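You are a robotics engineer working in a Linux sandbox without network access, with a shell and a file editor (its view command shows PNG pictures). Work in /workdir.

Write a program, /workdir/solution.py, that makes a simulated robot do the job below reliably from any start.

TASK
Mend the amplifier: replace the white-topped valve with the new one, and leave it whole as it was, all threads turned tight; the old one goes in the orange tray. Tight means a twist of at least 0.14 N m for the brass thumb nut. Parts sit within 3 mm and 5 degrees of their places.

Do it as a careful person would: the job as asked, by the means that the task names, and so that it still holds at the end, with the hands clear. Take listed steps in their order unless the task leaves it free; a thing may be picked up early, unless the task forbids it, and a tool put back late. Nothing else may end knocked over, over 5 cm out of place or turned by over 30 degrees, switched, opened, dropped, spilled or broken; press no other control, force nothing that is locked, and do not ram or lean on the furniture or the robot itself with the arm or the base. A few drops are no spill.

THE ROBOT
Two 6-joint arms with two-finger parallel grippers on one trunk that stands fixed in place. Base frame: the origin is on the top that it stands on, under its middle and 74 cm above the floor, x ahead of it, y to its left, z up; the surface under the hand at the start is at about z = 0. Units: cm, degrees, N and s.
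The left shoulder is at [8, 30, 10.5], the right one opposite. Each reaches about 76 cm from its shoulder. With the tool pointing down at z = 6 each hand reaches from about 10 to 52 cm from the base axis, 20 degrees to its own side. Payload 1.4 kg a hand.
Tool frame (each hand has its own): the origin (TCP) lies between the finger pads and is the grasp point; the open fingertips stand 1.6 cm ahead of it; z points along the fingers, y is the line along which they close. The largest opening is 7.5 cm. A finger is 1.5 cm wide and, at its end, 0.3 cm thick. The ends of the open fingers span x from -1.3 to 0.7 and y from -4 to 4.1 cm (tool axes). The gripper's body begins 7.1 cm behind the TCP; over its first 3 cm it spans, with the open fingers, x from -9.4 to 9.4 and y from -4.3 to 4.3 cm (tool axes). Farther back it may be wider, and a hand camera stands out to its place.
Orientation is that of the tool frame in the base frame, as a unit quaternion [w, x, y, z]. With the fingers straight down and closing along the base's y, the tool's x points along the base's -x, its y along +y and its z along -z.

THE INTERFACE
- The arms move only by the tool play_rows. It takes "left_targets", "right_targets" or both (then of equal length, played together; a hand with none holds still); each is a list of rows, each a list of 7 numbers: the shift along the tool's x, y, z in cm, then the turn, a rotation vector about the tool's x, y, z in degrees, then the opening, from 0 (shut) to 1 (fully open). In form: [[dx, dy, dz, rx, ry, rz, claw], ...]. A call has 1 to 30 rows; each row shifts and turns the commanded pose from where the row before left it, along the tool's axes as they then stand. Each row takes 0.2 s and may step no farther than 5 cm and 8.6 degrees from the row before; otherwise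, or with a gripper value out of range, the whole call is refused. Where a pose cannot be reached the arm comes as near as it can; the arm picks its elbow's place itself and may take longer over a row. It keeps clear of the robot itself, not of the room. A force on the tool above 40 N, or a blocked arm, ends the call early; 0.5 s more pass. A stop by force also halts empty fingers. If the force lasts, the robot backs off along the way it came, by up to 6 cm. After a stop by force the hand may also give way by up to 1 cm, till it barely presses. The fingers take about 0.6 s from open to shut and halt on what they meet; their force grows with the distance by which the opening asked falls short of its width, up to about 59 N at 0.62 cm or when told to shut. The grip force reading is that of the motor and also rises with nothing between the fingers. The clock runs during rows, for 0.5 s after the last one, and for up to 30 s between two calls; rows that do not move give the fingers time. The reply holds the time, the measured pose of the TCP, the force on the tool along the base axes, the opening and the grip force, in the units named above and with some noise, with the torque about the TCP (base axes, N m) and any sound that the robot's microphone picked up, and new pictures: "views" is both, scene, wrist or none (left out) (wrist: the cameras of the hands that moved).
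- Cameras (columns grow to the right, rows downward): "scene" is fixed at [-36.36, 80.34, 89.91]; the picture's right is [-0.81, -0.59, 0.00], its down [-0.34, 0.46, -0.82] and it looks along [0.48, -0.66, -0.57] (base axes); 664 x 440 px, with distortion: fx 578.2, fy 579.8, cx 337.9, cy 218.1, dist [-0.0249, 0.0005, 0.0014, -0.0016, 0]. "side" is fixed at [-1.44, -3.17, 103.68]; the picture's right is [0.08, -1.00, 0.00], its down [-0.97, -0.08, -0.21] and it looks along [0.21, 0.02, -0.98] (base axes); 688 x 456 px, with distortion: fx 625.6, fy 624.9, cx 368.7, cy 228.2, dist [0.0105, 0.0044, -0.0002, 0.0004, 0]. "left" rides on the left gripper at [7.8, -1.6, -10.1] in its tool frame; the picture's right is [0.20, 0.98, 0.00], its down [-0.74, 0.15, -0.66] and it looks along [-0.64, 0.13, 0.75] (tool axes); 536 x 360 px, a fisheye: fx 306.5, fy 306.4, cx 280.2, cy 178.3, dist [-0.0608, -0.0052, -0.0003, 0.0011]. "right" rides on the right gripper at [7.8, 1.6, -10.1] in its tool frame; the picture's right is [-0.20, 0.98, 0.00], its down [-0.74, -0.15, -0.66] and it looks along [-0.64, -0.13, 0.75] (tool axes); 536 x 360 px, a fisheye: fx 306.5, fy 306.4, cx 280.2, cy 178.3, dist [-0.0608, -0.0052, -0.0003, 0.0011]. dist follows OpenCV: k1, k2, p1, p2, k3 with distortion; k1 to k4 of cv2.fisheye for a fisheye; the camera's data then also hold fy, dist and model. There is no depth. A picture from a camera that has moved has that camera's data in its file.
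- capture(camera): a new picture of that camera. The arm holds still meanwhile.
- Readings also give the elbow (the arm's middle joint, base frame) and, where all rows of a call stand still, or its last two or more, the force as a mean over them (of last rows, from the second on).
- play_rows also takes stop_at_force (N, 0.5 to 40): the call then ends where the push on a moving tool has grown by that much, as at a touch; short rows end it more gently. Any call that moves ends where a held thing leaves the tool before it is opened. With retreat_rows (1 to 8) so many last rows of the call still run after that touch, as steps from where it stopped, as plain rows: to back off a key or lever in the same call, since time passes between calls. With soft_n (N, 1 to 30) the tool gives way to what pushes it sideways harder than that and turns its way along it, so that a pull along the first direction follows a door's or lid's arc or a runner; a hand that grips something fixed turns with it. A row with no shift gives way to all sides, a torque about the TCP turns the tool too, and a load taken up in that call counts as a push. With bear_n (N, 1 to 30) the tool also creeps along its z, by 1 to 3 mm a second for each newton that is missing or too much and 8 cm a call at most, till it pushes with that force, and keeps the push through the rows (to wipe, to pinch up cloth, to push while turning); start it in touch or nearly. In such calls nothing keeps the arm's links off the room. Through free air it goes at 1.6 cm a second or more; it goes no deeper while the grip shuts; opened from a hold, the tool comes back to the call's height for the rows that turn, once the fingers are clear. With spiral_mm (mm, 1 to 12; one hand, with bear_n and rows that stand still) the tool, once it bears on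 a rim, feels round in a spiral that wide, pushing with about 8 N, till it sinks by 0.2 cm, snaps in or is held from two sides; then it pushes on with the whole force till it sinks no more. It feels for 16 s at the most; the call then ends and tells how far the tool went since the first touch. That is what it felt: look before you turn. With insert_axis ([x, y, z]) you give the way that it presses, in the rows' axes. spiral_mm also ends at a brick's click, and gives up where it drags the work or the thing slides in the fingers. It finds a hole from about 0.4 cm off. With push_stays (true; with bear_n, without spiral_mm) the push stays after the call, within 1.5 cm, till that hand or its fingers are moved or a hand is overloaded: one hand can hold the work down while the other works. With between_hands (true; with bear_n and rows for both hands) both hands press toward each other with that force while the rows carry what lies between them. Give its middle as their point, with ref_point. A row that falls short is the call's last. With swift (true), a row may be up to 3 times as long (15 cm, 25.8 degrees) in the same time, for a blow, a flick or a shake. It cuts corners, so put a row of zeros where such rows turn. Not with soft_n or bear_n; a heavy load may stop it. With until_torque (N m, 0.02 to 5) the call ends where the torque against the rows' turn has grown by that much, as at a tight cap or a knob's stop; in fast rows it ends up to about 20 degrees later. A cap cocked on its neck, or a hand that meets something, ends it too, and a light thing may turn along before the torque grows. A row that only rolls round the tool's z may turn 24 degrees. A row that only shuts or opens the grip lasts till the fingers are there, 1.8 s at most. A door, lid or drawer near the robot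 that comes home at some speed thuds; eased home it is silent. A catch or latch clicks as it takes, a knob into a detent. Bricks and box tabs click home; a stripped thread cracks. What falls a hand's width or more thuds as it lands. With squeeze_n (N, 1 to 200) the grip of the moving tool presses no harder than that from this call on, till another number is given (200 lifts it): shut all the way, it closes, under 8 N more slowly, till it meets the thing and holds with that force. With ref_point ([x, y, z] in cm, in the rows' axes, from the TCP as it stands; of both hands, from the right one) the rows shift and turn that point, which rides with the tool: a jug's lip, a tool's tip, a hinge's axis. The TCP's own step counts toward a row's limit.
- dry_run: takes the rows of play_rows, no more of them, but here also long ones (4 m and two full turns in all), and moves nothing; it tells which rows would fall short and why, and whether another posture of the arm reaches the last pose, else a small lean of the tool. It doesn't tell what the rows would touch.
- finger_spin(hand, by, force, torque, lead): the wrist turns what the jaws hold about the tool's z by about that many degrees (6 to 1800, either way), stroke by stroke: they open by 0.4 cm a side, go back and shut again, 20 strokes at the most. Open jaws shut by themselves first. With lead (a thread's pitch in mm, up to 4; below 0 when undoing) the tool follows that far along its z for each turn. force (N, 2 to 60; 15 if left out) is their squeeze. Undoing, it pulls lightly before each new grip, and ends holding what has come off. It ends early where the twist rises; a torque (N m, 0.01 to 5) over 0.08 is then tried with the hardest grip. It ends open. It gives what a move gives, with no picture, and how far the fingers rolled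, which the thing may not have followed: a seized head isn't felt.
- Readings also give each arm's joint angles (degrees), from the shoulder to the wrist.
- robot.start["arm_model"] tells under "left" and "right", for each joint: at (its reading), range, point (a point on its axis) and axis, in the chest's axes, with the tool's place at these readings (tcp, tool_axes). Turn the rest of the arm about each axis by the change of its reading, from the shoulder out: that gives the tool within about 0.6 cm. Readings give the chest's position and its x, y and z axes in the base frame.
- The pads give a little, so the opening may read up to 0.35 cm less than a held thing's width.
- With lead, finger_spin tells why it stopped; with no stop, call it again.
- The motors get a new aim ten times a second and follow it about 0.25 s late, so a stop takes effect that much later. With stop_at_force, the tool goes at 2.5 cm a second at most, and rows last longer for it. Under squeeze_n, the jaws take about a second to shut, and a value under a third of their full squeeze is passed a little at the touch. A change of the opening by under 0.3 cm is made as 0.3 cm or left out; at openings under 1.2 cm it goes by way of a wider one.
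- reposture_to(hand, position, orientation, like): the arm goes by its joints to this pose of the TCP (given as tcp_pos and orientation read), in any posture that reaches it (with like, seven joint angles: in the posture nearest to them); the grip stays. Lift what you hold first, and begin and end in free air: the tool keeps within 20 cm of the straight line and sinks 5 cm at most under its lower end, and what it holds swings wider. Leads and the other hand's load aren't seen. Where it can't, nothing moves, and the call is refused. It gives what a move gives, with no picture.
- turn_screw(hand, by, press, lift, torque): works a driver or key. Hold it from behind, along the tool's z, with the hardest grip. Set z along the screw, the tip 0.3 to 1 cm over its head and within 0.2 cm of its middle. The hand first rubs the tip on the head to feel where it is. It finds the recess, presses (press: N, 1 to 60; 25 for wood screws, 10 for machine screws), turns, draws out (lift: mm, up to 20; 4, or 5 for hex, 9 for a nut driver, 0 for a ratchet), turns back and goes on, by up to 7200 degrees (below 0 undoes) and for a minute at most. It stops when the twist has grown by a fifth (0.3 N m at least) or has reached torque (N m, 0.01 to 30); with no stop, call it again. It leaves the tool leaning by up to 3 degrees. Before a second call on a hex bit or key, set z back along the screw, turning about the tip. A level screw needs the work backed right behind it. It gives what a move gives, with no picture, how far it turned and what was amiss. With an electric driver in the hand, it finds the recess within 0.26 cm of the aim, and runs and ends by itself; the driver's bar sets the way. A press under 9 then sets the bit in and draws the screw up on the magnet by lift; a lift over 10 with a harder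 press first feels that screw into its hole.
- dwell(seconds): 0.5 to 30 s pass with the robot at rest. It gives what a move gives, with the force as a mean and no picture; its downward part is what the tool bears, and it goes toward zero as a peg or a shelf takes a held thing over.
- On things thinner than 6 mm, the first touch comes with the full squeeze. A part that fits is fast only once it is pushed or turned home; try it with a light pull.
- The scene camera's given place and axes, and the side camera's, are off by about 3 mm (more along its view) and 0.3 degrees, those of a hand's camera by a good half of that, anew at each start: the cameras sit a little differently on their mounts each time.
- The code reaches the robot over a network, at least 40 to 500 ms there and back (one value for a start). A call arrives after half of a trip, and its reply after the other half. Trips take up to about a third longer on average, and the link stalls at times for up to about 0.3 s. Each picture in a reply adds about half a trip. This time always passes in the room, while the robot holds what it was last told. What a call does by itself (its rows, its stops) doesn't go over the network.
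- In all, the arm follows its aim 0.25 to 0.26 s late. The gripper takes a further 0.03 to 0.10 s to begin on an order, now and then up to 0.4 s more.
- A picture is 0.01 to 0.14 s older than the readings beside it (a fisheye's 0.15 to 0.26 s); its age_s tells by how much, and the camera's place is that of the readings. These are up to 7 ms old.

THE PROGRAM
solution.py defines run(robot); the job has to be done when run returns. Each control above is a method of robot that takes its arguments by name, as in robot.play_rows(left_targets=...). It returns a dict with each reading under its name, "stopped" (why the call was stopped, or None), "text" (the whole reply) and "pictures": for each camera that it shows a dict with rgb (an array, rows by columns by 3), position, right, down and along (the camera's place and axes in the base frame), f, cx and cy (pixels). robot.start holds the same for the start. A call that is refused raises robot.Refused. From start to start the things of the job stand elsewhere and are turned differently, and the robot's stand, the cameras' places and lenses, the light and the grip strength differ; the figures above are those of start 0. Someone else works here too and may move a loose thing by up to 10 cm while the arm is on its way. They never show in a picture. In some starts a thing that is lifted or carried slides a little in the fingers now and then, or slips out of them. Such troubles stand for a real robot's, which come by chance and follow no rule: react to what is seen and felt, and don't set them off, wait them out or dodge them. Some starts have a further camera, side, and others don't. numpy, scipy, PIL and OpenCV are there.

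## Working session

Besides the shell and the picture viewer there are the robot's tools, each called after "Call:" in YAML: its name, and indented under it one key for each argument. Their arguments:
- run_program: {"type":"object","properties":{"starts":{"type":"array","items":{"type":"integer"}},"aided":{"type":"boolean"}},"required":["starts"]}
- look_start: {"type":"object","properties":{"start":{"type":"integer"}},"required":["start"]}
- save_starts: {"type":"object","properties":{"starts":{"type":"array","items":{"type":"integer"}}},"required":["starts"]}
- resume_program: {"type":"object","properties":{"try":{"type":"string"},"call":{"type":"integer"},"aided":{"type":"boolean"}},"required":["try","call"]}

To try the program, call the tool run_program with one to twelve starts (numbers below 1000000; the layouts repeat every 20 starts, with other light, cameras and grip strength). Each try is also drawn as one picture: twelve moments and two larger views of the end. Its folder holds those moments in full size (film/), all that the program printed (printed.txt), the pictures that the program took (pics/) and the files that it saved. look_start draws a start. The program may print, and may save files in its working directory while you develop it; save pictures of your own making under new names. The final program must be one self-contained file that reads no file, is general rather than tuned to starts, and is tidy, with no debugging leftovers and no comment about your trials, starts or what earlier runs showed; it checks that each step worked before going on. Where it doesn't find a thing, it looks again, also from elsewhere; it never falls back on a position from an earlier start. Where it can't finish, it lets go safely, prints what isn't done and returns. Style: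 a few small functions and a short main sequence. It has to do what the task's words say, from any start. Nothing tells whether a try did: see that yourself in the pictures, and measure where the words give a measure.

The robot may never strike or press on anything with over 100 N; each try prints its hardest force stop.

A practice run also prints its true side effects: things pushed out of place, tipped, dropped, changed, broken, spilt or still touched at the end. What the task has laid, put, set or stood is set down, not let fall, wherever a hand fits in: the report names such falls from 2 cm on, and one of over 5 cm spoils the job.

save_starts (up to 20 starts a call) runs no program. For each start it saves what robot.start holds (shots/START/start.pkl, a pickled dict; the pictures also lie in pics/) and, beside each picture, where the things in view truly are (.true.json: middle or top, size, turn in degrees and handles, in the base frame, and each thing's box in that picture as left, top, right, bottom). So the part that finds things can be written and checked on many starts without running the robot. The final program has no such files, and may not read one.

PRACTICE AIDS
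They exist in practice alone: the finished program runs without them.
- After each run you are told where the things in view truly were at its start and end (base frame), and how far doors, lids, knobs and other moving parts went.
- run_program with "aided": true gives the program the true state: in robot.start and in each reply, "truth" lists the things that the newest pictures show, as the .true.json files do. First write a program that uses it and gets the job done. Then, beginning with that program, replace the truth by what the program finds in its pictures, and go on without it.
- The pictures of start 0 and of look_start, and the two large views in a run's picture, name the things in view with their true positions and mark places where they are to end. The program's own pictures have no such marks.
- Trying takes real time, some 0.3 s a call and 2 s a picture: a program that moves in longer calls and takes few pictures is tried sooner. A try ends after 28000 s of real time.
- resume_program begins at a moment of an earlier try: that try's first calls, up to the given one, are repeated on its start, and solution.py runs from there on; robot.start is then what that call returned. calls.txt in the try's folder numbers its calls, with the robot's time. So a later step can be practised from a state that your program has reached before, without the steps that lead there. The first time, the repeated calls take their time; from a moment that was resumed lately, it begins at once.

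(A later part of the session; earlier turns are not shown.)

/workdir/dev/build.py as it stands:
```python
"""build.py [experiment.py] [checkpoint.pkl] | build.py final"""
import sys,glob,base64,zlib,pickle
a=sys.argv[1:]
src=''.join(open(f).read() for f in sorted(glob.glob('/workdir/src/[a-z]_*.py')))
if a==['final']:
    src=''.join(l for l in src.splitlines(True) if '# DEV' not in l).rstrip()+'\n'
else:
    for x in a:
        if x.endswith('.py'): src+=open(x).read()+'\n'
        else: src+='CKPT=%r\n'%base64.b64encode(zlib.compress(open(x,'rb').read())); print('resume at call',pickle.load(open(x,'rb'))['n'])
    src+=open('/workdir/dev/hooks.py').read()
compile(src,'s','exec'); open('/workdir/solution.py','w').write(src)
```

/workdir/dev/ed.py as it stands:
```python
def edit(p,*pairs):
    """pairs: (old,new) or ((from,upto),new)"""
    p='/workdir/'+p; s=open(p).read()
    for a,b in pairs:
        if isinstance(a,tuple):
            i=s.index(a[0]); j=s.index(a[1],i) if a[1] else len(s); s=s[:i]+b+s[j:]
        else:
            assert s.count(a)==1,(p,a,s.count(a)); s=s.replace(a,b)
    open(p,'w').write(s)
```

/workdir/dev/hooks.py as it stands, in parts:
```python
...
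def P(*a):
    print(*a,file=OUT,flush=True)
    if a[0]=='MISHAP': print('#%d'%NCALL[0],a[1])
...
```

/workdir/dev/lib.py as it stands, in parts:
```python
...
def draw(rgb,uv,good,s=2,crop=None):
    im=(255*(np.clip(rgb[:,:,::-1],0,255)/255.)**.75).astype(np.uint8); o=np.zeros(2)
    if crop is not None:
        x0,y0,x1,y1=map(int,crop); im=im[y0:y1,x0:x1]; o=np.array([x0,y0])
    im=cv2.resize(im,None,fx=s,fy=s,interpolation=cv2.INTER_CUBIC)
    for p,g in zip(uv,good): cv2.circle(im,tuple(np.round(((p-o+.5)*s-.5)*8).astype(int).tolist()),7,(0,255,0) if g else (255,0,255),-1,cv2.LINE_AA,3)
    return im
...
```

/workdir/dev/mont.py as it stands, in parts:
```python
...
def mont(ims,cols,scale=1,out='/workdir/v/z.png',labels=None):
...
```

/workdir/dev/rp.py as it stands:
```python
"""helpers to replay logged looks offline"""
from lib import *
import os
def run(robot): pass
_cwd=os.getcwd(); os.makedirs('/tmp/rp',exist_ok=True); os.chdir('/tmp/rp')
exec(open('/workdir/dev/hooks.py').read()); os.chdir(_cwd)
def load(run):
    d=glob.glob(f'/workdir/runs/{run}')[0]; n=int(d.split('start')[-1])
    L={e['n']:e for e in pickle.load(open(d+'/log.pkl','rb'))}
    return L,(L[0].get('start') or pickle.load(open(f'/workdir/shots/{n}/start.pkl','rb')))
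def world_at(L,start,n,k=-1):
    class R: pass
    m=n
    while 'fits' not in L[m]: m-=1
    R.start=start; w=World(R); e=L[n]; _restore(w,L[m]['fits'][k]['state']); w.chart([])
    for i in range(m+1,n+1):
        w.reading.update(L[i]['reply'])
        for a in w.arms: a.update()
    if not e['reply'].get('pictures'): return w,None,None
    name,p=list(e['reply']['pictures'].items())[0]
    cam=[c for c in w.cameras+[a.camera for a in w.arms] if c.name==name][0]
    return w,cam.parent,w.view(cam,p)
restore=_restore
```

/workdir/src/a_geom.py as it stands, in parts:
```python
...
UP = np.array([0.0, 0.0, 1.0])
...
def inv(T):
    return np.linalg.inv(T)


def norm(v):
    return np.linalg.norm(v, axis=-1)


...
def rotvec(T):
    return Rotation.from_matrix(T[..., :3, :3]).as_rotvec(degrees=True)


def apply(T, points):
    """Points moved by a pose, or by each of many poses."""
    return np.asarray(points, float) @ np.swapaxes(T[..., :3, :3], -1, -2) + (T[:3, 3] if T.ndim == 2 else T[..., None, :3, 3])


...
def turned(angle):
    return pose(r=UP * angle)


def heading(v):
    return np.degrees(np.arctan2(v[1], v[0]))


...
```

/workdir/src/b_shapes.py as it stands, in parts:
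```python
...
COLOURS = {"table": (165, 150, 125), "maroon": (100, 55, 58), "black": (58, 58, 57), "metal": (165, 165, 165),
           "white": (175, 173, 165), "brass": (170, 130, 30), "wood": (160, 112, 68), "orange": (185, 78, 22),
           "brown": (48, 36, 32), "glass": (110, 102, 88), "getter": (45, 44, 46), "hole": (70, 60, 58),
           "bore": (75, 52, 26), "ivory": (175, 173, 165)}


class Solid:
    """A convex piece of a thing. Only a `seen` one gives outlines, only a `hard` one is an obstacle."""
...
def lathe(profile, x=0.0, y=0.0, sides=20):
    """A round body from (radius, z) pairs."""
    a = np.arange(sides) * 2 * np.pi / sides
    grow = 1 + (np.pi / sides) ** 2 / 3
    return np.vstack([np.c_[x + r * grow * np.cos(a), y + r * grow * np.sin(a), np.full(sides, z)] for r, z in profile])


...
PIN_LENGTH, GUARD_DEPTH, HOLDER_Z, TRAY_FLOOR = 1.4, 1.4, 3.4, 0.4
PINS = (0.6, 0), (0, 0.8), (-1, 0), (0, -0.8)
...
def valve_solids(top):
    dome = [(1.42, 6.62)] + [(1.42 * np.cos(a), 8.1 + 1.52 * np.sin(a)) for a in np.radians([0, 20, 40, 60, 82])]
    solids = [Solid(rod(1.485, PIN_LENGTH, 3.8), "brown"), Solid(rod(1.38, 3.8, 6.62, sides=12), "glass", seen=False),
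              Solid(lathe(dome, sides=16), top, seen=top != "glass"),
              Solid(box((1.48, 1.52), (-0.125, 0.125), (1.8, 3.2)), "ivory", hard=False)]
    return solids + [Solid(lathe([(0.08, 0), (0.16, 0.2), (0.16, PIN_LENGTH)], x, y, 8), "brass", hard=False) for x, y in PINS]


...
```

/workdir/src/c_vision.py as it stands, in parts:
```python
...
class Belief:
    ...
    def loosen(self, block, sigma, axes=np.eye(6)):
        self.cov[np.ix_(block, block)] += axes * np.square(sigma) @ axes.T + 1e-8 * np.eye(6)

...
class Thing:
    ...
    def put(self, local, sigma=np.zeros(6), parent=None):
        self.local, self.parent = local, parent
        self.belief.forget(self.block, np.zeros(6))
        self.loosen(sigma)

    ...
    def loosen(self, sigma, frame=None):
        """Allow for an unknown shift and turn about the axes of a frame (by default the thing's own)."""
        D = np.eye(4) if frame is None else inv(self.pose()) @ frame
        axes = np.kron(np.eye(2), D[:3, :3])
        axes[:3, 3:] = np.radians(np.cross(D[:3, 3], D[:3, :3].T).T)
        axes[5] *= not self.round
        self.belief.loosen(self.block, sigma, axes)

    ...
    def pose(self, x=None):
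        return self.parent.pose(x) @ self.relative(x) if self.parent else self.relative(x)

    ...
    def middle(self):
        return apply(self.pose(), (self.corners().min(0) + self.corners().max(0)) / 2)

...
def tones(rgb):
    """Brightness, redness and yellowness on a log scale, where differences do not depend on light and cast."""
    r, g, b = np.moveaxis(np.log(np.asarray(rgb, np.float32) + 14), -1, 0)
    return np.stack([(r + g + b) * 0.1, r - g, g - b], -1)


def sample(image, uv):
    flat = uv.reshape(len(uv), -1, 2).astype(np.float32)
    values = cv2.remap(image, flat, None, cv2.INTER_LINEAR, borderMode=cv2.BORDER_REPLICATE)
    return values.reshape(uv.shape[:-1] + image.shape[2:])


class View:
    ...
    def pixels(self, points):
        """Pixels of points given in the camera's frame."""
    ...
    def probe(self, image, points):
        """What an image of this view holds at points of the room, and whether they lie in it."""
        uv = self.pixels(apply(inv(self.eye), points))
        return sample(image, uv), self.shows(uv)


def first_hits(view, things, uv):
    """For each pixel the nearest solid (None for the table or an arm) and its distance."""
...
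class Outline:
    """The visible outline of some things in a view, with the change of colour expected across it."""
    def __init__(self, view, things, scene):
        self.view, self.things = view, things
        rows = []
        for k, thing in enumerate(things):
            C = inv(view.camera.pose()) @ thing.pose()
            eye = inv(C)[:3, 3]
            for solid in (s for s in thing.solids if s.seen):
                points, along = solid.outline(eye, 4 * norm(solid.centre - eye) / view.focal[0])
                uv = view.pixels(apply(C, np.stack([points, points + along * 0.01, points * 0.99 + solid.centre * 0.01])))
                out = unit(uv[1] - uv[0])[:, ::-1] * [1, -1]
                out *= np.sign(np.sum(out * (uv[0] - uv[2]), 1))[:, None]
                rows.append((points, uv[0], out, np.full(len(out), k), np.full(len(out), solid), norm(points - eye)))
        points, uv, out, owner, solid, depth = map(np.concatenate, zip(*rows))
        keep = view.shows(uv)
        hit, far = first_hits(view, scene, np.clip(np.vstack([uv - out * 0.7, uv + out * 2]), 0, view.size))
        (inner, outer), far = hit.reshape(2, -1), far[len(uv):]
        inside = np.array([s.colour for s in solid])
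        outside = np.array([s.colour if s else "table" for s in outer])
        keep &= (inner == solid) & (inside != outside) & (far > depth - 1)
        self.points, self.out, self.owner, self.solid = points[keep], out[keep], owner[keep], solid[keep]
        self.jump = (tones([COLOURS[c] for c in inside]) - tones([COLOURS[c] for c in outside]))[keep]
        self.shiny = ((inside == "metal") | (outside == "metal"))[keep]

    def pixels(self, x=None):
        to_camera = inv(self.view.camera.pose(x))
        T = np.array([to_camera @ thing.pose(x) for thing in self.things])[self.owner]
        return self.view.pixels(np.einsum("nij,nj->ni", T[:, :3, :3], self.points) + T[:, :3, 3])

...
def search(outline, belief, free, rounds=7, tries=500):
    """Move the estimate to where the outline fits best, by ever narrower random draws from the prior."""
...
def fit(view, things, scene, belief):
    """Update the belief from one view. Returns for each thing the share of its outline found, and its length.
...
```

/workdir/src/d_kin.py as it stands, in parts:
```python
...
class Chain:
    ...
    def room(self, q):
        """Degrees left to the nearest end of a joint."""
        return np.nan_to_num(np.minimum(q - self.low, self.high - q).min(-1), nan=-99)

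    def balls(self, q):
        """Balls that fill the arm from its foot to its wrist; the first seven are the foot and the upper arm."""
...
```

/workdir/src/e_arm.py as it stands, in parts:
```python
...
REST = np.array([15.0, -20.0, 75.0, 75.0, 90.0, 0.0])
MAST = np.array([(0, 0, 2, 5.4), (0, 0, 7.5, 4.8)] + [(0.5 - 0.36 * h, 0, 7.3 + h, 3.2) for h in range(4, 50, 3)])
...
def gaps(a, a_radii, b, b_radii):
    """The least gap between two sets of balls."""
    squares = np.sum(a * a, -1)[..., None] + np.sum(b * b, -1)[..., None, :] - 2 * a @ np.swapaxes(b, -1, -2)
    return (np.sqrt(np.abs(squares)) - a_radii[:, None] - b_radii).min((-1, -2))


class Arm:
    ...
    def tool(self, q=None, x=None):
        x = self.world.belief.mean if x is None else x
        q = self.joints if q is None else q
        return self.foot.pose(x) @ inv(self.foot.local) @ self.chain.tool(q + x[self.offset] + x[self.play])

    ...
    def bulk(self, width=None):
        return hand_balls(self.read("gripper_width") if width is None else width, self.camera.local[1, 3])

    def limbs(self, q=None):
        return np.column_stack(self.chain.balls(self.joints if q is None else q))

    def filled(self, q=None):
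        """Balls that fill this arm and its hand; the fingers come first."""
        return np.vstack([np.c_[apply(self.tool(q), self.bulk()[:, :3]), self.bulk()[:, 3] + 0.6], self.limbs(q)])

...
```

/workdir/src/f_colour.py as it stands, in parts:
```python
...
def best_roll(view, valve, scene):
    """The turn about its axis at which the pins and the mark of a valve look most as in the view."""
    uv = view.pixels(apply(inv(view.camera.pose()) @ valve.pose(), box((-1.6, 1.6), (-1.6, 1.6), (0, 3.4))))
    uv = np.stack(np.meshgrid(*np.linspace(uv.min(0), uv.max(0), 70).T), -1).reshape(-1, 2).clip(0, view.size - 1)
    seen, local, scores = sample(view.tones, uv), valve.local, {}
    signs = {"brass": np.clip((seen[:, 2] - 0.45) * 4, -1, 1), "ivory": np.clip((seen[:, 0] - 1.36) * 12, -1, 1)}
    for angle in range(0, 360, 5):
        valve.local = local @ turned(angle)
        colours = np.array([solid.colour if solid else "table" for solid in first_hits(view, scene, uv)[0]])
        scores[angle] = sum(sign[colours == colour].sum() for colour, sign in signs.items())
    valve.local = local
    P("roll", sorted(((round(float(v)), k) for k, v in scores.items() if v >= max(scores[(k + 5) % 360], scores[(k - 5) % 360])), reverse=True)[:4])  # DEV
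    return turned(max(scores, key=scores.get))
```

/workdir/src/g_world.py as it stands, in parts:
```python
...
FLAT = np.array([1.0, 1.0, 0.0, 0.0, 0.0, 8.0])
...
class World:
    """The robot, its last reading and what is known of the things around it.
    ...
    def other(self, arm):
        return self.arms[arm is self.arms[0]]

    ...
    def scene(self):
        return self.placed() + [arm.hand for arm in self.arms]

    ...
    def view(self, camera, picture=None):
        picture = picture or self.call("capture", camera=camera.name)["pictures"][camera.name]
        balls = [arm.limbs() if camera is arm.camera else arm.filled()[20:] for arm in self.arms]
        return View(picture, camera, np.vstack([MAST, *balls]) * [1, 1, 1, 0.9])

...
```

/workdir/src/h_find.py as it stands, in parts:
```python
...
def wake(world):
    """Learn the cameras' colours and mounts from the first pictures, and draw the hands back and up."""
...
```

View /workdir/v/z.png

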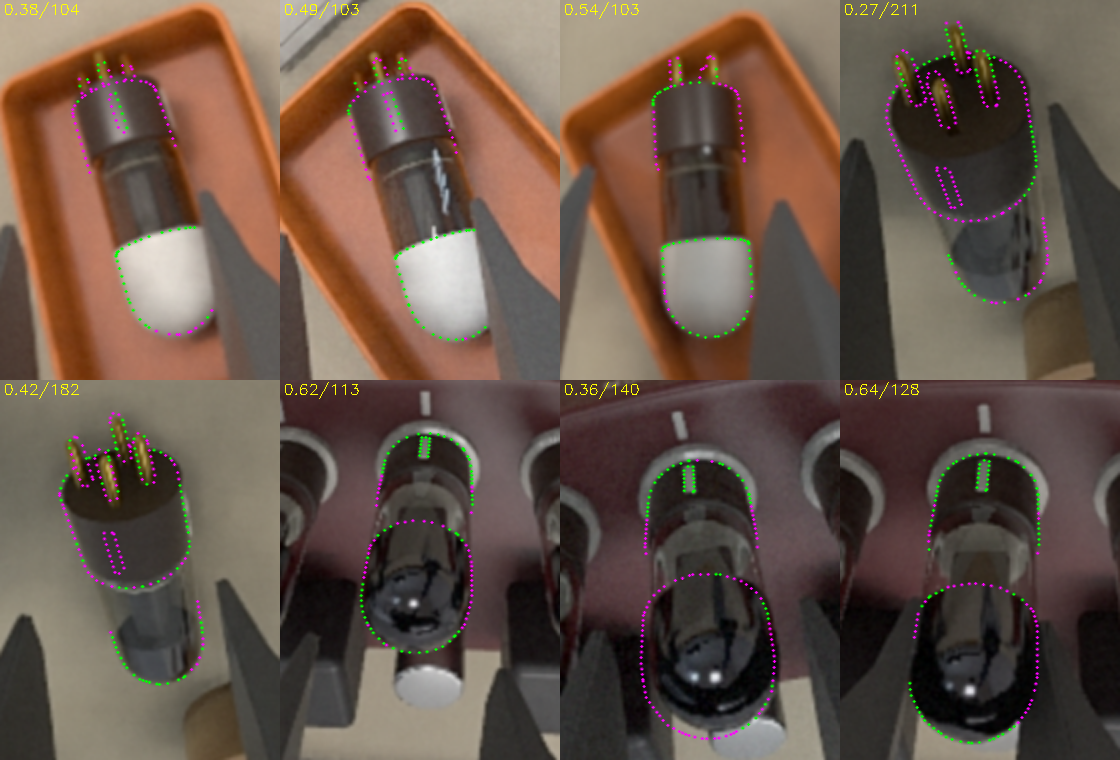

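```bash
cd /workdir/dev; for s in 0 2 11 13 5 8; do grep -B2 -A1 "recognise new" ../runs/017_start$s/log.txt | grep -v "^--" | grep -v "(0, 355), (0, 350)" | cut -c1-100 | tr '\n' ' '; echo; done; cat > /tmp/a.py <<'E'
import sys; sys.path.insert(0,'/workdir/dev')
from rp import *
L,st=load('017_start0'); last=None
for n,e in L.items():
    for t in (e.get('reply') or st).get('truth',[]):
        if t['name']=='valve' and t['centre'][2]<2:
            t={k:v for k,v in t.items() if 'box' not in k and k!='camera'}
            if t!=last: print(n,t)
            last=t
E
python3 /tmp/a.py | head
```

```text
roll [(119, 320), (118, 95), (113, 190), (97, 0)] roll [(107, 230), (103, 0), (100, 35), (90, 340)] recognise new valve [0.49]   #44 look ri valve 0.54/114 roll [(152, 5), (140, 100), (115, 190), (106, 330)] roll [(155, 0), (120, 95), (112, 185), (109, 330)] recognise new valve [0.43] recognise new valve [0.0] roll [(485, 170), (478, 195), (461, 210), (423, 260)] roll [(376, 30), (371, 355), (371, 40), (370, 345)] recognise new valve [0.13]   #357 look le ampli 0.55/417 valve 0.65/48 valve 0.47/78 roll [(205, 100), (139, 25), (85, 300), (45, 195)] roll [(200, 0), (137, 280), (72, 200), (70, 190)] recognise new valve [0.55]   #364 look ri valve 0.59/111 
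roll [(204, 100), (111, 5), (50, 190), (40, 175)] roll [(179, 0), (107, 265), (58, 90), (42, 75)] recognise new valve [0.6]   #43 look ri valve 0.69/108 
roll [(228, 100), (75, 10), (-21, 340), (-22, 190)] roll [(226, 0), (58, 275), (-21, 240), (-31, 90)] recognise new valve [0.62]   #44 look ri valve 0.66/107 
roll [(94, 100), (51, 0), (28, 170), (-10, 275)] roll [(130, 0), (76, 260), (65, 70), (31, 175)] recognise new valve [0.5]   #43 look ri valve 0.55/78 
roll [(311, 100), (141, 10), (34, 195), (-1, 180)] roll [(313, 5), (151, 270), (122, 260), (48, 95)] recognise new valve [0.65]   #43 look ri valve 0.70/110 
roll [(186, 5), (152, 340), (143, 95), (125, 190)] roll [(179, 0), (149, 95), (147, 340), (122, 190)] recognise new valve [0.4] recognise new valve [0.0] roll [(-206, 75), (-206, 55), (-217, 340), (-218, 325)] roll [(-230, 5), (-234, 15), (-240, 285), (-242, 275)] recognise new valve [0.14] roll [(-228, 180), (-264, 100), (-269, 90), (-270, 140)] roll [(-225, 0), (-263, 280), (-264, 270), (-267, 320)] recognise new valve [0.09]   #48 look sc ampli 0.70/155 guard 0.89/272 nut 0.78/18 nut 0.86/14 valve 0.71/17 valve 0.91/11 valv roll [(210, 100), (184, 200), (140, 10), (-59, 50)] roll [(254, 0), (174, 100), (118, 270), (-81, 315)] recognise new valve [0.59]   #53 look ri valve 0.66/109 
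0 {'name': 'valve', 'centre': [19.4, -23.1, 1.5], 'size': [3.0, 3.0, 9.6], 'yaw': -98.0, 'tilt': 91, 'foot_top_z': [-0.3, 3.3]}
372 {'name': 'valve', 'centre': [19.4, -23.1, 1.5], 'size': [3.0, 3.0, 9.6], 'yaw': -97.0, 'tilt': 91, 'foot_top_z': [-0.3, 3.2]}
```

```bash
cd /workdir/dev; cat > /tmp/e.py <<'E'
import sys; sys.path.insert(0,'/workdir/dev')
from ed import edit
edit('src/b_shapes.py',('''    return solids + [Solid(lathe([(0.08, 0), (0.16, 0.2), (0.16, PIN_LENGTH)], x, y, 8), "brass", hard=False) for x, y in PINS]
''','''    pin = [(0.08, 0), (0.16, 0.2), (0.16, PIN_LENGTH)]
    return solids + [Solid(lathe(pin, x, y, 8), "brass", seen=False, hard=False) for x, y in PINS]
'''))
edit('src/c_vision.py',('''        keep &= (inner == solid) & (inside != outside) & (far > depth - 1)
''','''        jump = tones([COLOURS[c] for c in inside]) - tones([COLOURS[c] for c in outside])
        keep &= (inner == solid) & (norm(jump) > 0.1) & (outside != "glass") & (far > depth - 1)
'''),('''        self.jump = (tones([COLOURS[c] for c in inside]) - tones([COLOURS[c] for c in outside]))[keep]
        self.shiny = ((inside == "metal") | (outside == "metal"))[keep]
''','''        self.jump, self.shiny = jump[keep], (np.isin(inside, SHINY) | np.isin(outside, SHINY))[keep]
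'''))
edit('src/b_shapes.py',('''"ivory": (175, 173, 165)}
''','''"ivory": (175, 173, 165)}
SHINY = ["metal", "getter"]
'''))
E
python3 /tmp/e.py; cat > roll.py <<'E'
from rp import *
import lib; out=[]; lib.P=lambda *a:out.append(a[1])
C=list(COLOURS); print([(a,b) for a,b in itertools.combinations(C,2) if norm(tones(COLOURS[a])-tones(COLOURS[b]))<.14])
for d in sorted(sum([glob.glob('/workdir/runs/'+x) for x in sys.argv[1:]],[])):
    L,st=load(d.split('/')[-1])
    for n,e in L.items():
        if any(9 in f['things'] for f in e.get('fits',[])):
            k=[i for i,f in enumerate(e['fits']) if 9 in f['things']][0]
            w,a,v=world_at(L,st,n,k); t=w.new
            if t.parent: break
            m=t.middle(); T=pose(m*[1,1,0])@turned(heading(t.pose()[:3,2]))@t.rests[0]
            t.put(T); t.loosen(FLAT*.3,pose(m)); r=fit(v,[t],w.scene(),w.belief); best_roll(v,t,[t]+[a.hand for a in w.arms])
            print(d[-10:],n,'%.2f/%d'%r[0],'eye',(inv(t.pose())@v.camera.pose())[:3,3].round(),out[-1])
E
python3 roll.py '01[67]_*'
```

```text
[('table', 'glass'), ('black', 'getter'), ('black', 'hole'), ('metal', 'white'), ('metal', 'ivory'), ('white', 'ivory')]
016_start0 39 0.83/63 eye [-20.   0.  -4.] [(302, 100), (241, 85), (155, 10), (102, 355)]
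16_start11 44 0.69/61 eye [-18.  -0.  -9.] [(173, 100), (91, 10), (-7, 185), (-8, 335)]
16_start13 43 0.53/15 eye [-19.  21.  -4.] [(252, 100), (167, 355), (154, 165), (88, 265)]
016_start2 44 0.85/62 eye [-18.   2.  -8.] [(234, 100), (98, 10), (23, 60), (-18, 175)]
017_start0 44 0.75/55 eye [-21.   5.  -6.] [(95, 15), (91, 30), (81, 320), (56, 295)]
017_start0 334 0.77/79 eye [-12.   2.  -8.] [(124, 195), (123, 10), (117, 95), (1, 285)]
017_start0 337 0.71/87 eye [-9.  2. -8.] [(7, 195), (-22, 10), (-72, 95), (-75, 105)]
017_start0 364 0.81/59 eye [-19.   9.  -6.] [(200, 100), (138, 20), (89, 300), (10, 210)]
017_start0 366 0.82/77 eye [-15.  -1.  -5.] [(307, 100), (153, 10), (57, 190), (-36, 280)]
017_start0 369 0.76/90 eye [-12.  -1.  -5.] [(256, 100), (134, 10), (-2, 190), (-47, 280)]
17_start11 44 0.81/59 eye [-22.  -2.  -5.] [(235, 100), (106, 10), (31, 190), (-46, 280)]
17_start11 377 0.91/80 eye [-12.  -3.  14.] [(5, 105), (3, 280), (-17, 10), (-54, 40)]
17_start11 380 0.88/126 eye [-9. -3. 14.] [(-7, 115), (-12, 275), (-14, 295), (-21, 325)]
17_start13 43 0.49/41 eye [-22.  19.  -2.] [(131, 100), (78, 0), (54, 170), (45, 275)]
017_start2 43 0.84/55 eye [-19.   3. -10.] [(235, 100), (104, 10), (20, 60), (15, 175)]
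017_start2 384 0.80/74 eye [-16.  -4.   4.] [(151, 105), (46, 10), (-124, 190), (-134, 280)]
017_start2 387 0.70/102 eye [-13.  -4.   4.] [(132, 100), (6, 15), (-35, 190), (-107, 280)]
017_start5 43 0.83/60 eye [-22.  -1.  -4.] [(297, 100), (143, 10), (99, 195), (-61, 280)]
017_start8 53 0.84/55 eye [-22.  -5.  -3.] [(247, 100), (128, 10), (116, 200), (-70, 50)]
```

```bash
cd /workdir/dev; cat > /tmp/a.py <<'E'
import sys; sys.path.insert(0,'/workdir/dev')
from rp import *
L,st=load('017_start0'); ims=[];lab=[]
for n in (44,334,337,366):
    e=L[n]; k=[i for i,f in enumerate(e['fits']) if 9 in f['things']][0]
    w,a,v=world_at(L,st,n,k); t=w.new
    m=t.middle(); T=pose(m*[1,1,0])@turned(heading(t.pose()[:3,2]))@t.rests[0]@turned(100)
    t.put(T); t.loosen(FLAT*.3,pose(m)); r=fit(v,[t],w.scene(),w.belief)
    for s in t.solids[4:]: s.seen=True
    o=Outline(v,[t],w.scene()); uv=v.pixels(apply(inv(v.camera.pose())@t.pose(),[UP*1.5]))[0]
    c=(uv[0]-45,uv[1]-45,uv[0]+45,uv[1]+45)
    ims.append(draw(v.rgb,o.pixels(),[1]*999,3,c)); lab.append(str(n))
    ims.append(draw(np.dstack([v.tones[...,2]*250]*3),[],[],3,c)); lab.append('y')
mont(ims,4,labels=lab)
E
python3 /tmp/a.py
```

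```text
(no output)
```

View /workdir/v/z.png

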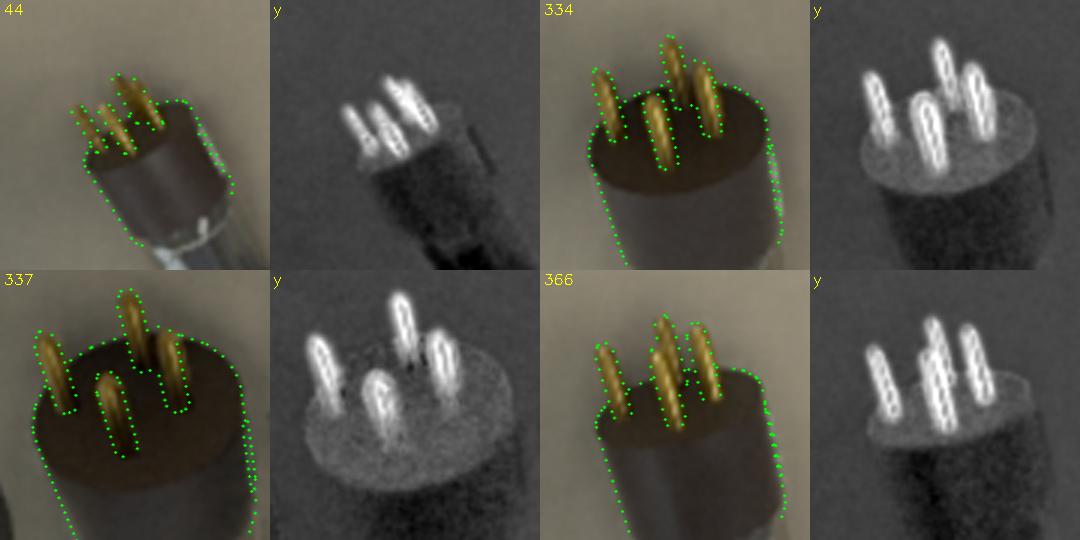

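```bash
cd /workdir/dev; cat > /tmp/e.py <<'E'
import sys; sys.path.insert(0,'/workdir/dev')
from ed import edit
edit('src/f_colour.py',(("    seen, local, scores = sample(view.tones, uv)","    valve.local = local\n"),'''    (brightness, _, yellowness), local, scores = sample(view.tones, uv).T, valve.local, {}
    for angle in range(0, 360, 5):
        valve.local = local @ turned(angle)
        colours = np.array([solid.colour if solid else "table" for solid in first_hits(view, scene, uv)[0]])
        pins = (yellowness[colours == "brass"] - 0.7 * np.percentile(yellowness, 99)) * 3
        mark = (brightness[colours == "ivory"] - np.average(brightness, weights=(colours == "brown") + 1e-6) - 0.17) * 3
        scores[angle] = pins.clip(-1, 1).sum() + mark.clip(-0.5, 0.5).sum()
'''))
E
python3 /tmp/e.py; python3 roll.py '01[67]_*' | cut -c1-120
```

```text
[('table', 'glass'), ('black', 'getter'), ('black', 'hole'), ('metal', 'white'), ('metal', 'ivory'), ('white', 'ivory')]
016_start0 39 0.83/63 eye [-20.   0.  -4.] [(94, 100), (-9, 10), (-92, 175), (-96, 185)]
16_start11 44 0.69/61 eye [-18.  -0.  -9.] [(89, 100), (21, 10), (-33, 185), (-59, 280)]
16_start13 43 0.53/15 eye [-19.  21.  -4.] [(59, 350), (28, 100), (-5, 265), (-19, 170)]
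016_start2 44 0.85/62 eye [-18.   2.  -8.] [(73, 100), (-33, 10), (-91, 60), (-105, 215)]
017_start0 44 0.75/55 eye [-21.   5.  -6.] [(-11, 25), (-25, 320), (-31, 295), (-40, 210)]
017_start0 334 0.77/79 eye [-12.   2.  -8.] [(-14, 190), (-44, 10), (-51, 95), (-125, 285)]
017_start0 337 0.71/87 eye [-9.  2. -8.] [(-86, 195), (-130, 10), (-165, 105), (-173, 285)]
017_start0 364 0.81/59 eye [-19.   9.  -6.] [(83, 100), (54, 20), (14, 300), (-31, 195)]
017_start0 366 0.82/77 eye [-15.  -1.  -5.] [(109, 100), (-11, 10), (-61, 190), (-136, 280)]
017_start0 369 0.76/90 eye [-12.  -1.  -5.] [(59, 100), (-40, 10), (-109, 185), (-153, 280)]
17_start11 44 0.81/59 eye [-22.  -2.  -5.] [(96, 100), (3, 10), (-30, 190), (-112, 280)]
17_start11 377 0.91/80 eye [-12.  -3.  14.] [(25, 100), (21, 280), (21, 10), (-22, 185)]
17_start11 380 0.88/126 eye [-9. -3. 14.] [(8, 110), (7, 275), (7, 15), (2, 340)]
17_start13 43 0.49/41 eye [-22.  19.  -2.] [(41, 0), (36, 100), (15, 275), (-24, 190)]
017_start2 43 0.84/55 eye [-19.   3. -10.] [(94, 100), (-7, 10), (-54, 195), (-58, 185)]
017_start2 384 0.80/74 eye [-16.  -4.   4.] [(40, 105), (-45, 10), (-132, 190), (-169, 280)]
017_start2 387 0.70/102 eye [-13.  -4.   4.] [(44, 105), (-56, 190), (-59, 15), (-140, 285)]
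017_start5 43 0.83/60 eye [-22.  -1.  -4.] [(84, 100), (-22, 10), (-44, 190), (-166, 280)]
017_start8 53 0.84/55 eye [-22.  -5.  -3.] [(97, 100), (12, 10), (-59, 200), (-142, 50)]
```

```bash
cd /workdir/dev; cat > x_probe.py <<'E'
def run(robot):
    w=World(robot); wake(w); rng=np.random.default_rng(1); res=[]
    for k in range(260):
        arm=w.arms[k%2]; other=w.other(arm).filled(); target=MAST if k<180 else other
        while True:
            q=rng.uniform([20,-30,20,20,50,-115],[140,70,125,86,130,115]); qs=np.linspace(arm.joints,q,200)
            if arm.chain.room(q)<2: continue
            hand=apply(arm.chain.tool(qs),arm.bulk()[:,:3]); limbs,sz=arm.chain.balls(qs)
            g=gaps(np.concatenate([hand,limbs],1),np.r_[arm.bulk()[:,3],sz],target[:,:3],target[:,3])
            if g.min()<-1.5:
                b=np.argmax(g<-1.5); a=np.argmax(g<7); o=other if k<180 else MAST
                if hand[:b+1,:,2].min()>0 and gaps(np.concatenate([hand,limbs],1)[:b+1],np.r_[arm.bulk()[:,3],sz],o[:,:3],o[:,3]).min()>3: break
        qs=np.vstack([np.linspace(arm.joints,qs[a],9)[1:-1],np.linspace(qs[a],qs[b],23)]); part=arm.chain.tool(qs)
        steps=inv(np.array([arm.command,*part[:-1]]))@part
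        r=robot.dry_run(**{arm.side+'_targets':np.c_[steps[:,:3,3],rotvec(steps),np.ones(30)].tolist()})
        res.append((k%2,qs,r['text']))
    pickle.dump(res,open('probe.pkl','wb')); P(res[0][2]); P(res[-1][2])
E
python3 build.py x_probe.py
```

```text
(no output)
```

Call:
run_program:
  starts: [11]
  aided: true

```text
start 11: the program ran to its end; ended at 84 s after 264 calls; force stops 0; side effects: none; picture: runs/018_start11/film.png
truly, at the start (base frame, cm): valve amplifier middle [26.6, 5.9, 8.0], turned -142.0 degrees; valve guard middle [24.6, 8.4, 14.1], turned -142.0 degrees; valve middle [28.5, 11.5, 8.8], turned -142.0 degrees; valve middle [27.5, -16.4, 1.5], turned -156.0 degrees; valve middle [20.6, 5.3, 8.8], turned -142.0 degrees; brass thumb nut middle [32.2, 14.4, 15.5], turned -142.0 degrees; brass thumb nut middle [16.9, 2.4, 15.5], turned -142.0 degrees; white-topped valve middle [24.6, 8.4, 8.8], turned -142.0 degrees; orange tray top [37.7, 30.0, 0.4], turned -90.0 degrees; orange tray middle [37.7, 30.0, 1.4], turned -90.0 degrees; microphone grille middle [37.7, 47.0, 2.4], turned -90.0 degrees; valve holder middle [36.7, -12.0, 1.7], turned 90.0 degrees; orange rubber damper middle [29.7, 48.0, 0.4], turned -90.0 degrees; blue microphone sleeve middle [37.7, 55.0, 3.3], turned -90.0 degrees; microphone capsule middle [22.7, 48.0, 1.1], turned -90.0 degrees; yellow foam liner middle [29.7, 55.0, 1.5], turned -90.0 degrees
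truly, at the end (base frame, cm): valve amplifier middle [26.6, 5.9, 8.0], turned -142.0 degrees; valve guard middle [24.6, 8.4, 14.1], turned -142.0 degrees; valve middle [28.5, 11.5, 8.8], turned -142.0 degrees; valve middle [27.5, -16.4, 1.5], turned -156.0 degrees; valve middle [20.6, 5.3, 8.8], turned -142.0 degrees; brass thumb nut middle [32.2, 14.4, 15.5], turned -142.0 degrees; brass thumb nut middle [16.9, 2.4, 15.5], turned -142.0 degrees; white-topped valve middle [24.6, 8.4, 8.8], turned -142.0 degrees; orange tray top [37.7, 30.0, 0.4], turned -90.0 degrees; orange tray middle [37.7, 30.0, 1.4], turned -90.0 degrees; valve holder middle [36.7, -12.0, 1.7], turned 90.0 degrees; valve amplifier volume knob middle [14.9, 6.5, 2.7], turned to 0.0 degrees (shut -135.0, open 135.0); microphone grille middle [37.7, 47.0, 2.4], turned -90.0 degrees; orange rubber damper middle [29.7, 48.0, 0.4], turned -90.0 degrees; microphone capsule middle [22.7, 48.0, 1.1], turned -90.0 degrees; amplifier leaflet middle [56.0, -0.1, 13.3], turned -87.0 degrees
truly, parts that move: valve amplifier volume knob turns from -135 (shut) to 135 (open) degrees: 0 at the start, 0 to 0 on the way, 0 at the end
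```

```bash
cd /workdir/dev; tail -3 ../runs/018_start11/log.txt | cut -c1-400; cat > probe.py <<'E'
from rp import *
import re
L,st=load('018_start11'); res=pickle.load(open('/workdir/runs/018_start11/probe.pkl','rb'))
class R: start=st
w=World(R); out={}
for s,qs,text in res:
    m=re.search(r'row (\d+): ([^;)]*)',text); arm=w.arms[s]
    k=int(m[1])-1 if m else 29; why=m[2] if m else 'none'
    A=arm.filled((qs[k]+qs[max(0,k-1)])/2); A[:45,3]-=.6
    B=w.other(arm).filled(REST) if 'other' in why else MAST if 'body' in why or 'none' in why else arm.limbs(qs[k])[:7]
    if len(B)==7: A=A[:45]
    d=norm(A[:,None,:3]-B[:,:3])-A[:,3,None]-B[:,3]; i,j=np.unravel_index(d.argmin(),d.shape)
    out.setdefault(why,[]).append((d.min(),k,i,j,A[i],A))
if __name__=='__main__':
  for why,o in out.items():
    o.sort(key=lambda x:-x[0]); print(why,len(o),np.percentile([x[0] for x in o],[0,25,50,75,90,100]))
    for x in o[:14 if 'body' in why else 5]: print('   %.1f row %d ball %d/%d'%x[:4],x[4])
E
python3 probe.py
```

```text
  #0 look ri hand 0.67/165
left hand would fall short: row 30 (row 30: the arm would meet the robot's body; short by 0.8 cm and 1.0 degrees; no clear posture reaches the last pose from here; it does with the tool turned by [0.0, 5.0, -14.0] degrees about the base axes)
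every row is in reach
the arm would meet the robot's body 152 [-1.63 -1.28 -1.04 -0.72 -0.27  4.21]
   4.2 row 28 ball 44/1 [ 6.21 -7.05 13.8   2.3 ]
   3.6 row 16 ball 39/15 [-5.96  1.86 54.45  3.3 ]
   2.9 row 18 ball 39/15 [-6.42 -0.44 54.18  3.3 ]
   2.5 row 19 ball 26/15 [-9.15 -1.45 53.87  1.3 ]
   1.7 row 22 ball 11/17 [-11.82   0.95  56.74   0.5 ]
   0.7 row 27 ball 39/14 [-8.66 -4.68 48.96  3.3 ]
   -0.0 row 28 ball 57/13 [-7.26  3.67 46.94  4.  ]
   -0.1 row 26 ball 4/0 [2.94 4.73 2.66 0.35]
   -0.2 row 26 ball 57/11 [-4.27 -2.09 40.42  4.  ]
   -0.2 row 28 ball 57/10 [-4.67  4.39 37.74  4.  ]
   -0.2 row 26 ball 39/11 [-6.64  4.15 40.79  3.3 ]
   -0.2 row 27 ball 15/13 [-9.06 -0.2  44.67  0.8 ]
   -0.2 row 26 ball 56/11 [-3.75 -0.08 39.28  4.  ]
   -0.2 row 26 ball 44/4 [ 1.52 -1.2  19.55  2.3 ]
none 64 [-1.63 -1.39 13.97 18.61 18.88 19.41]
   19.4 row 29 ball 46/1 [ 6.92 28.22 10.52  5.  ]
   19.4 row 29 ball 47/1 [  8.08 -26.65  15.43   4.8 ]
   19.2 row 29 ball 47/1 [ 7.54 26.58 15.5   4.8 ]
   19.1 row 29 ball 47/1 [ 7.86 26.46 15.41  4.8 ]
   19.1 row 29 ball 47/1 [ 8.37 26.34 15.25  4.8 ]
the arm would meet the other arm 44 [-1.71 -0.91 -0.57 -0.31  0.09  0.41]
   0.4 row 25 ball 1/56 [13.72 25.55 48.94  0.2 ]
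   0.4 row 28 ball 1/46 [11.84 27.82 14.17  0.2 ]
   0.4 row 18 ball 58/21 [ 21.95 -16.9   34.55   4.  ]
   0.3 row 28 ball 5/47 [10.28 26.46 16.07  0.35]
   0.1 row 28 ball 0/51 [  3.44 -28.62  34.81   0.2 ]
```

```bash
cd /workdir/dev; cat > /tmp/a.py <<'E'
import sys; sys.path.insert(0,'/workdir/dev')
from probe import *
for why,o in out.items():
    for x in o:
        A=x[5]; i=np.argmin(A[:45,2]-A[:45,3])
        if A[i,2]-A[i,3]<4.5: print(why[-10:],'%.1f'%x[0],A[i])
import glob
for d in glob.glob('/workdir/runs/01[4-7]_*'):
    L,st=load(d.split('/')[-1]); P=[e['reply'][s+'_tcp_pos'] for e in L.values() for s in('left','right') if s+'_tcp_pos' in e.get('reply',{})]
    P=np.array(P); P=P[P[:,2]<2.6]
    if len(P): print(d[-11:],P[P[:,0].argmin()])
E
python3 /tmp/a.py
```

```text
bot's body -1.5 [ 4.12 -4.84  3.29  0.2 ]
bot's body -0.6 [5.52 3.97 1.36 0.2 ]
bot's body -1.6 [9.17 4.53 4.17 0.2 ]
bot's body -0.7 [12.6   3.87  4.48  0.2 ]
bot's body -0.2 [ 5.64 -2.76  3.98  0.2 ]
bot's body -1.2 [ -1.53 -11.21   1.09   0.2 ]
bot's body -1.5 [17.6   2.71  1.91  0.2 ]
bot's body -1.5 [6.41 5.11 4.54 0.2 ]
bot's body -1.6 [-0.75 -9.9   4.04  0.2 ]
bot's body -0.1 [3.54 5.35 1.31 0.2 ]
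bot's body -0.3 [11.57  6.5   3.    0.2 ]
bot's body -0.9 [2.8  6.43 1.25 0.2 ]
bot's body -1.2 [13.64 11.26  0.6   0.2 ]
bot's body 4.2 [ 15.76 -13.92   2.44   0.2 ]
none -1.4 [16.28  7.21  3.79  0.2 ]
none -1.3 [ 2.54 -7.99  2.84  0.2 ]
none -1.4 [ 4.84 -6.17  2.68  0.2 ]
none -1.4 [10.97 -2.27  4.45  0.2 ]
none -1.4 [7.5  4.61 3.73 0.2 ]
none -1.4 [13.04 -6.53  3.    0.2 ]
 other arm -0.7 [20.19 21.35  2.16  0.2 ]
/016_start2 [16.41 15.04  2.53]
/017_start0 [12.01 15.51  2.1 ]
016_start13 [11.75  5.19  2.37]
/017_start2 [ 7.72 12.42  2.43]
016_start11 [20.34 21.34  2.14]
017_start11 [ 6.06 13.68  2.5 ]
017_start13 [13.52  3.1   2.2 ]
/017_start8 [17.85 16.84  2.11]
/017_start5 [22.2  16.89  1.74]
014_start16 [12.56 -2.01  2.38]
```

```bash
cd /workdir/dev; cat > /tmp/a.py <<'E'
import sys; sys.path.insert(0,'/workdir/dev')
from probe import *
x=max(out["the arm would meet the robot's body"],key=lambda x:x[0])
for s,qs,text in res:
    if abs(w.arms[s].filled((qs[28]+qs[27])/2)[44,:3]-x[4][:3]).max()<.01: print(s,qs[28],text[:200]); print(x[5][[26,27,28,30,37,39,40,44,51,52,57,58]])
L,st=load('017_start11'); w,_,_=world_at(L,st,441); print(w.arms[1].filled()[[26,27,28,30,37,39,40,44,51,52,57,58]])
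for n in (440,441,478,479): print(L[n]['reply']['right_tcp_pos'],L[n]['reply']['right_joint angles'],np.round(L[n]['args']['right_targets'],1).tolist()[:7])
E
python3 /tmp/a.py
```

```text
0 [82.14 47.14 57.71 65.99 92.82 17.98] left hand would fall short: row 29, 30 (row 29: the arm would meet the robot's body; short by 1.2 cm and 1.0 degrees; no clear posture reaches the last pose from here; it does with the tool turned by 
[[ 11.06 -24.57  11.65   1.3 ]
 [ 20.1  -20.06  11.6    1.3 ]
 [ 12.52 -22.88  13.63   1.7 ]
 [ 17.89 -20.21  13.6    1.7 ]
 [ 13.4  -17.89  16.05   3.3 ]
 [ 12.89 -16.8   22.94   3.3 ]
 [ 15.2  -21.51  15.53   1.5 ]
 [  6.21  -7.05  13.8    2.3 ]
 [  9.12   9.07  28.69   5.  ]
 [  9.13   9.    34.69   4.  ]
 [ 12.85 -15.88  28.4    4.  ]
 [ 13.9  -22.94  22.1    4.  ]]
[[ -2.54  17.42  11.86   1.9 ]
 [ -1.74   8.25  11.73   1.9 ]
 [ -1.21  15.9   13.64   2.3 ]
 [ -0.69   9.93  13.56   2.3 ]
 [  3.47  13.28  15.29   3.9 ]
 [  5.86  13.4   21.87   3.9 ]
 [ -0.59  12.92  15.49   2.1 ]
 [ 15.88  12.76  10.8    2.9 ]
 [  5.8  -11.65  31.25   5.  ]
 [  5.79 -10.93  37.2    4.  ]
 [  5.52  13.39  28.23   4.  ]
 [  5.46  19.39  20.83   4.  ]]
[4.11, 13.7, 5.94] [90.5, 38.0, 0.0, 67.7, 74.7, 70.3, -95.2] [[-0.6, -0.6, -0.3, 1.0, -0.9, -0.7, 0.9]]
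[4.09, 13.79, 3.69] [90.7, 38.3, 0.0, 72.3, 69.3, 70.5, -95.2] [[0.5, -0.0, 0.8, 0.1, 0.2, 0.2, 0.9], [0.2, 0.1, 0.5, -0.1, 0.2, 0.1, 0.9], [0.2, 0.0, 0.5, -0.1, 0.2, 0.1, 0.9], [0.2, 0.0, 0.5, -0.1, 0.2, 0.1, 0.9], [0.2, 0.0, 0.5, -0.1, 0.0, 0.1, 0.9], [0.2, 0.0, 0.5, -0.1, 0.0, 0.1, 0.9]]
[7.04, 13.79, 5.84] [86.8, 39.3, 0.0, 65.6, 77.0, 70.7, -99.1] [[0.3, 0.6, 0.2, -0.7, -0.2, 0.9, 0.9]]
[6.84, 13.89, 3.58] [87.1, 39.6, 0.0, 70.4, 71.7, 70.7, -99.0] [[0.2, -0.4, 0.6, 0.8, 0.3, -0.4, 0.9], [0.1, 0.0, 0.6, -0.1, -0.0, 0.0, 0.9], [0.2, 0.0, 0.6, -0.0, -0.0, 0.1, 0.9], [0.2, 0.0, 0.6, -0.0, -0.0, 0.1, 0.9], [0.2, 0.0, 0.6, -0.0, -0.0, -0.0, 0.9]]
```

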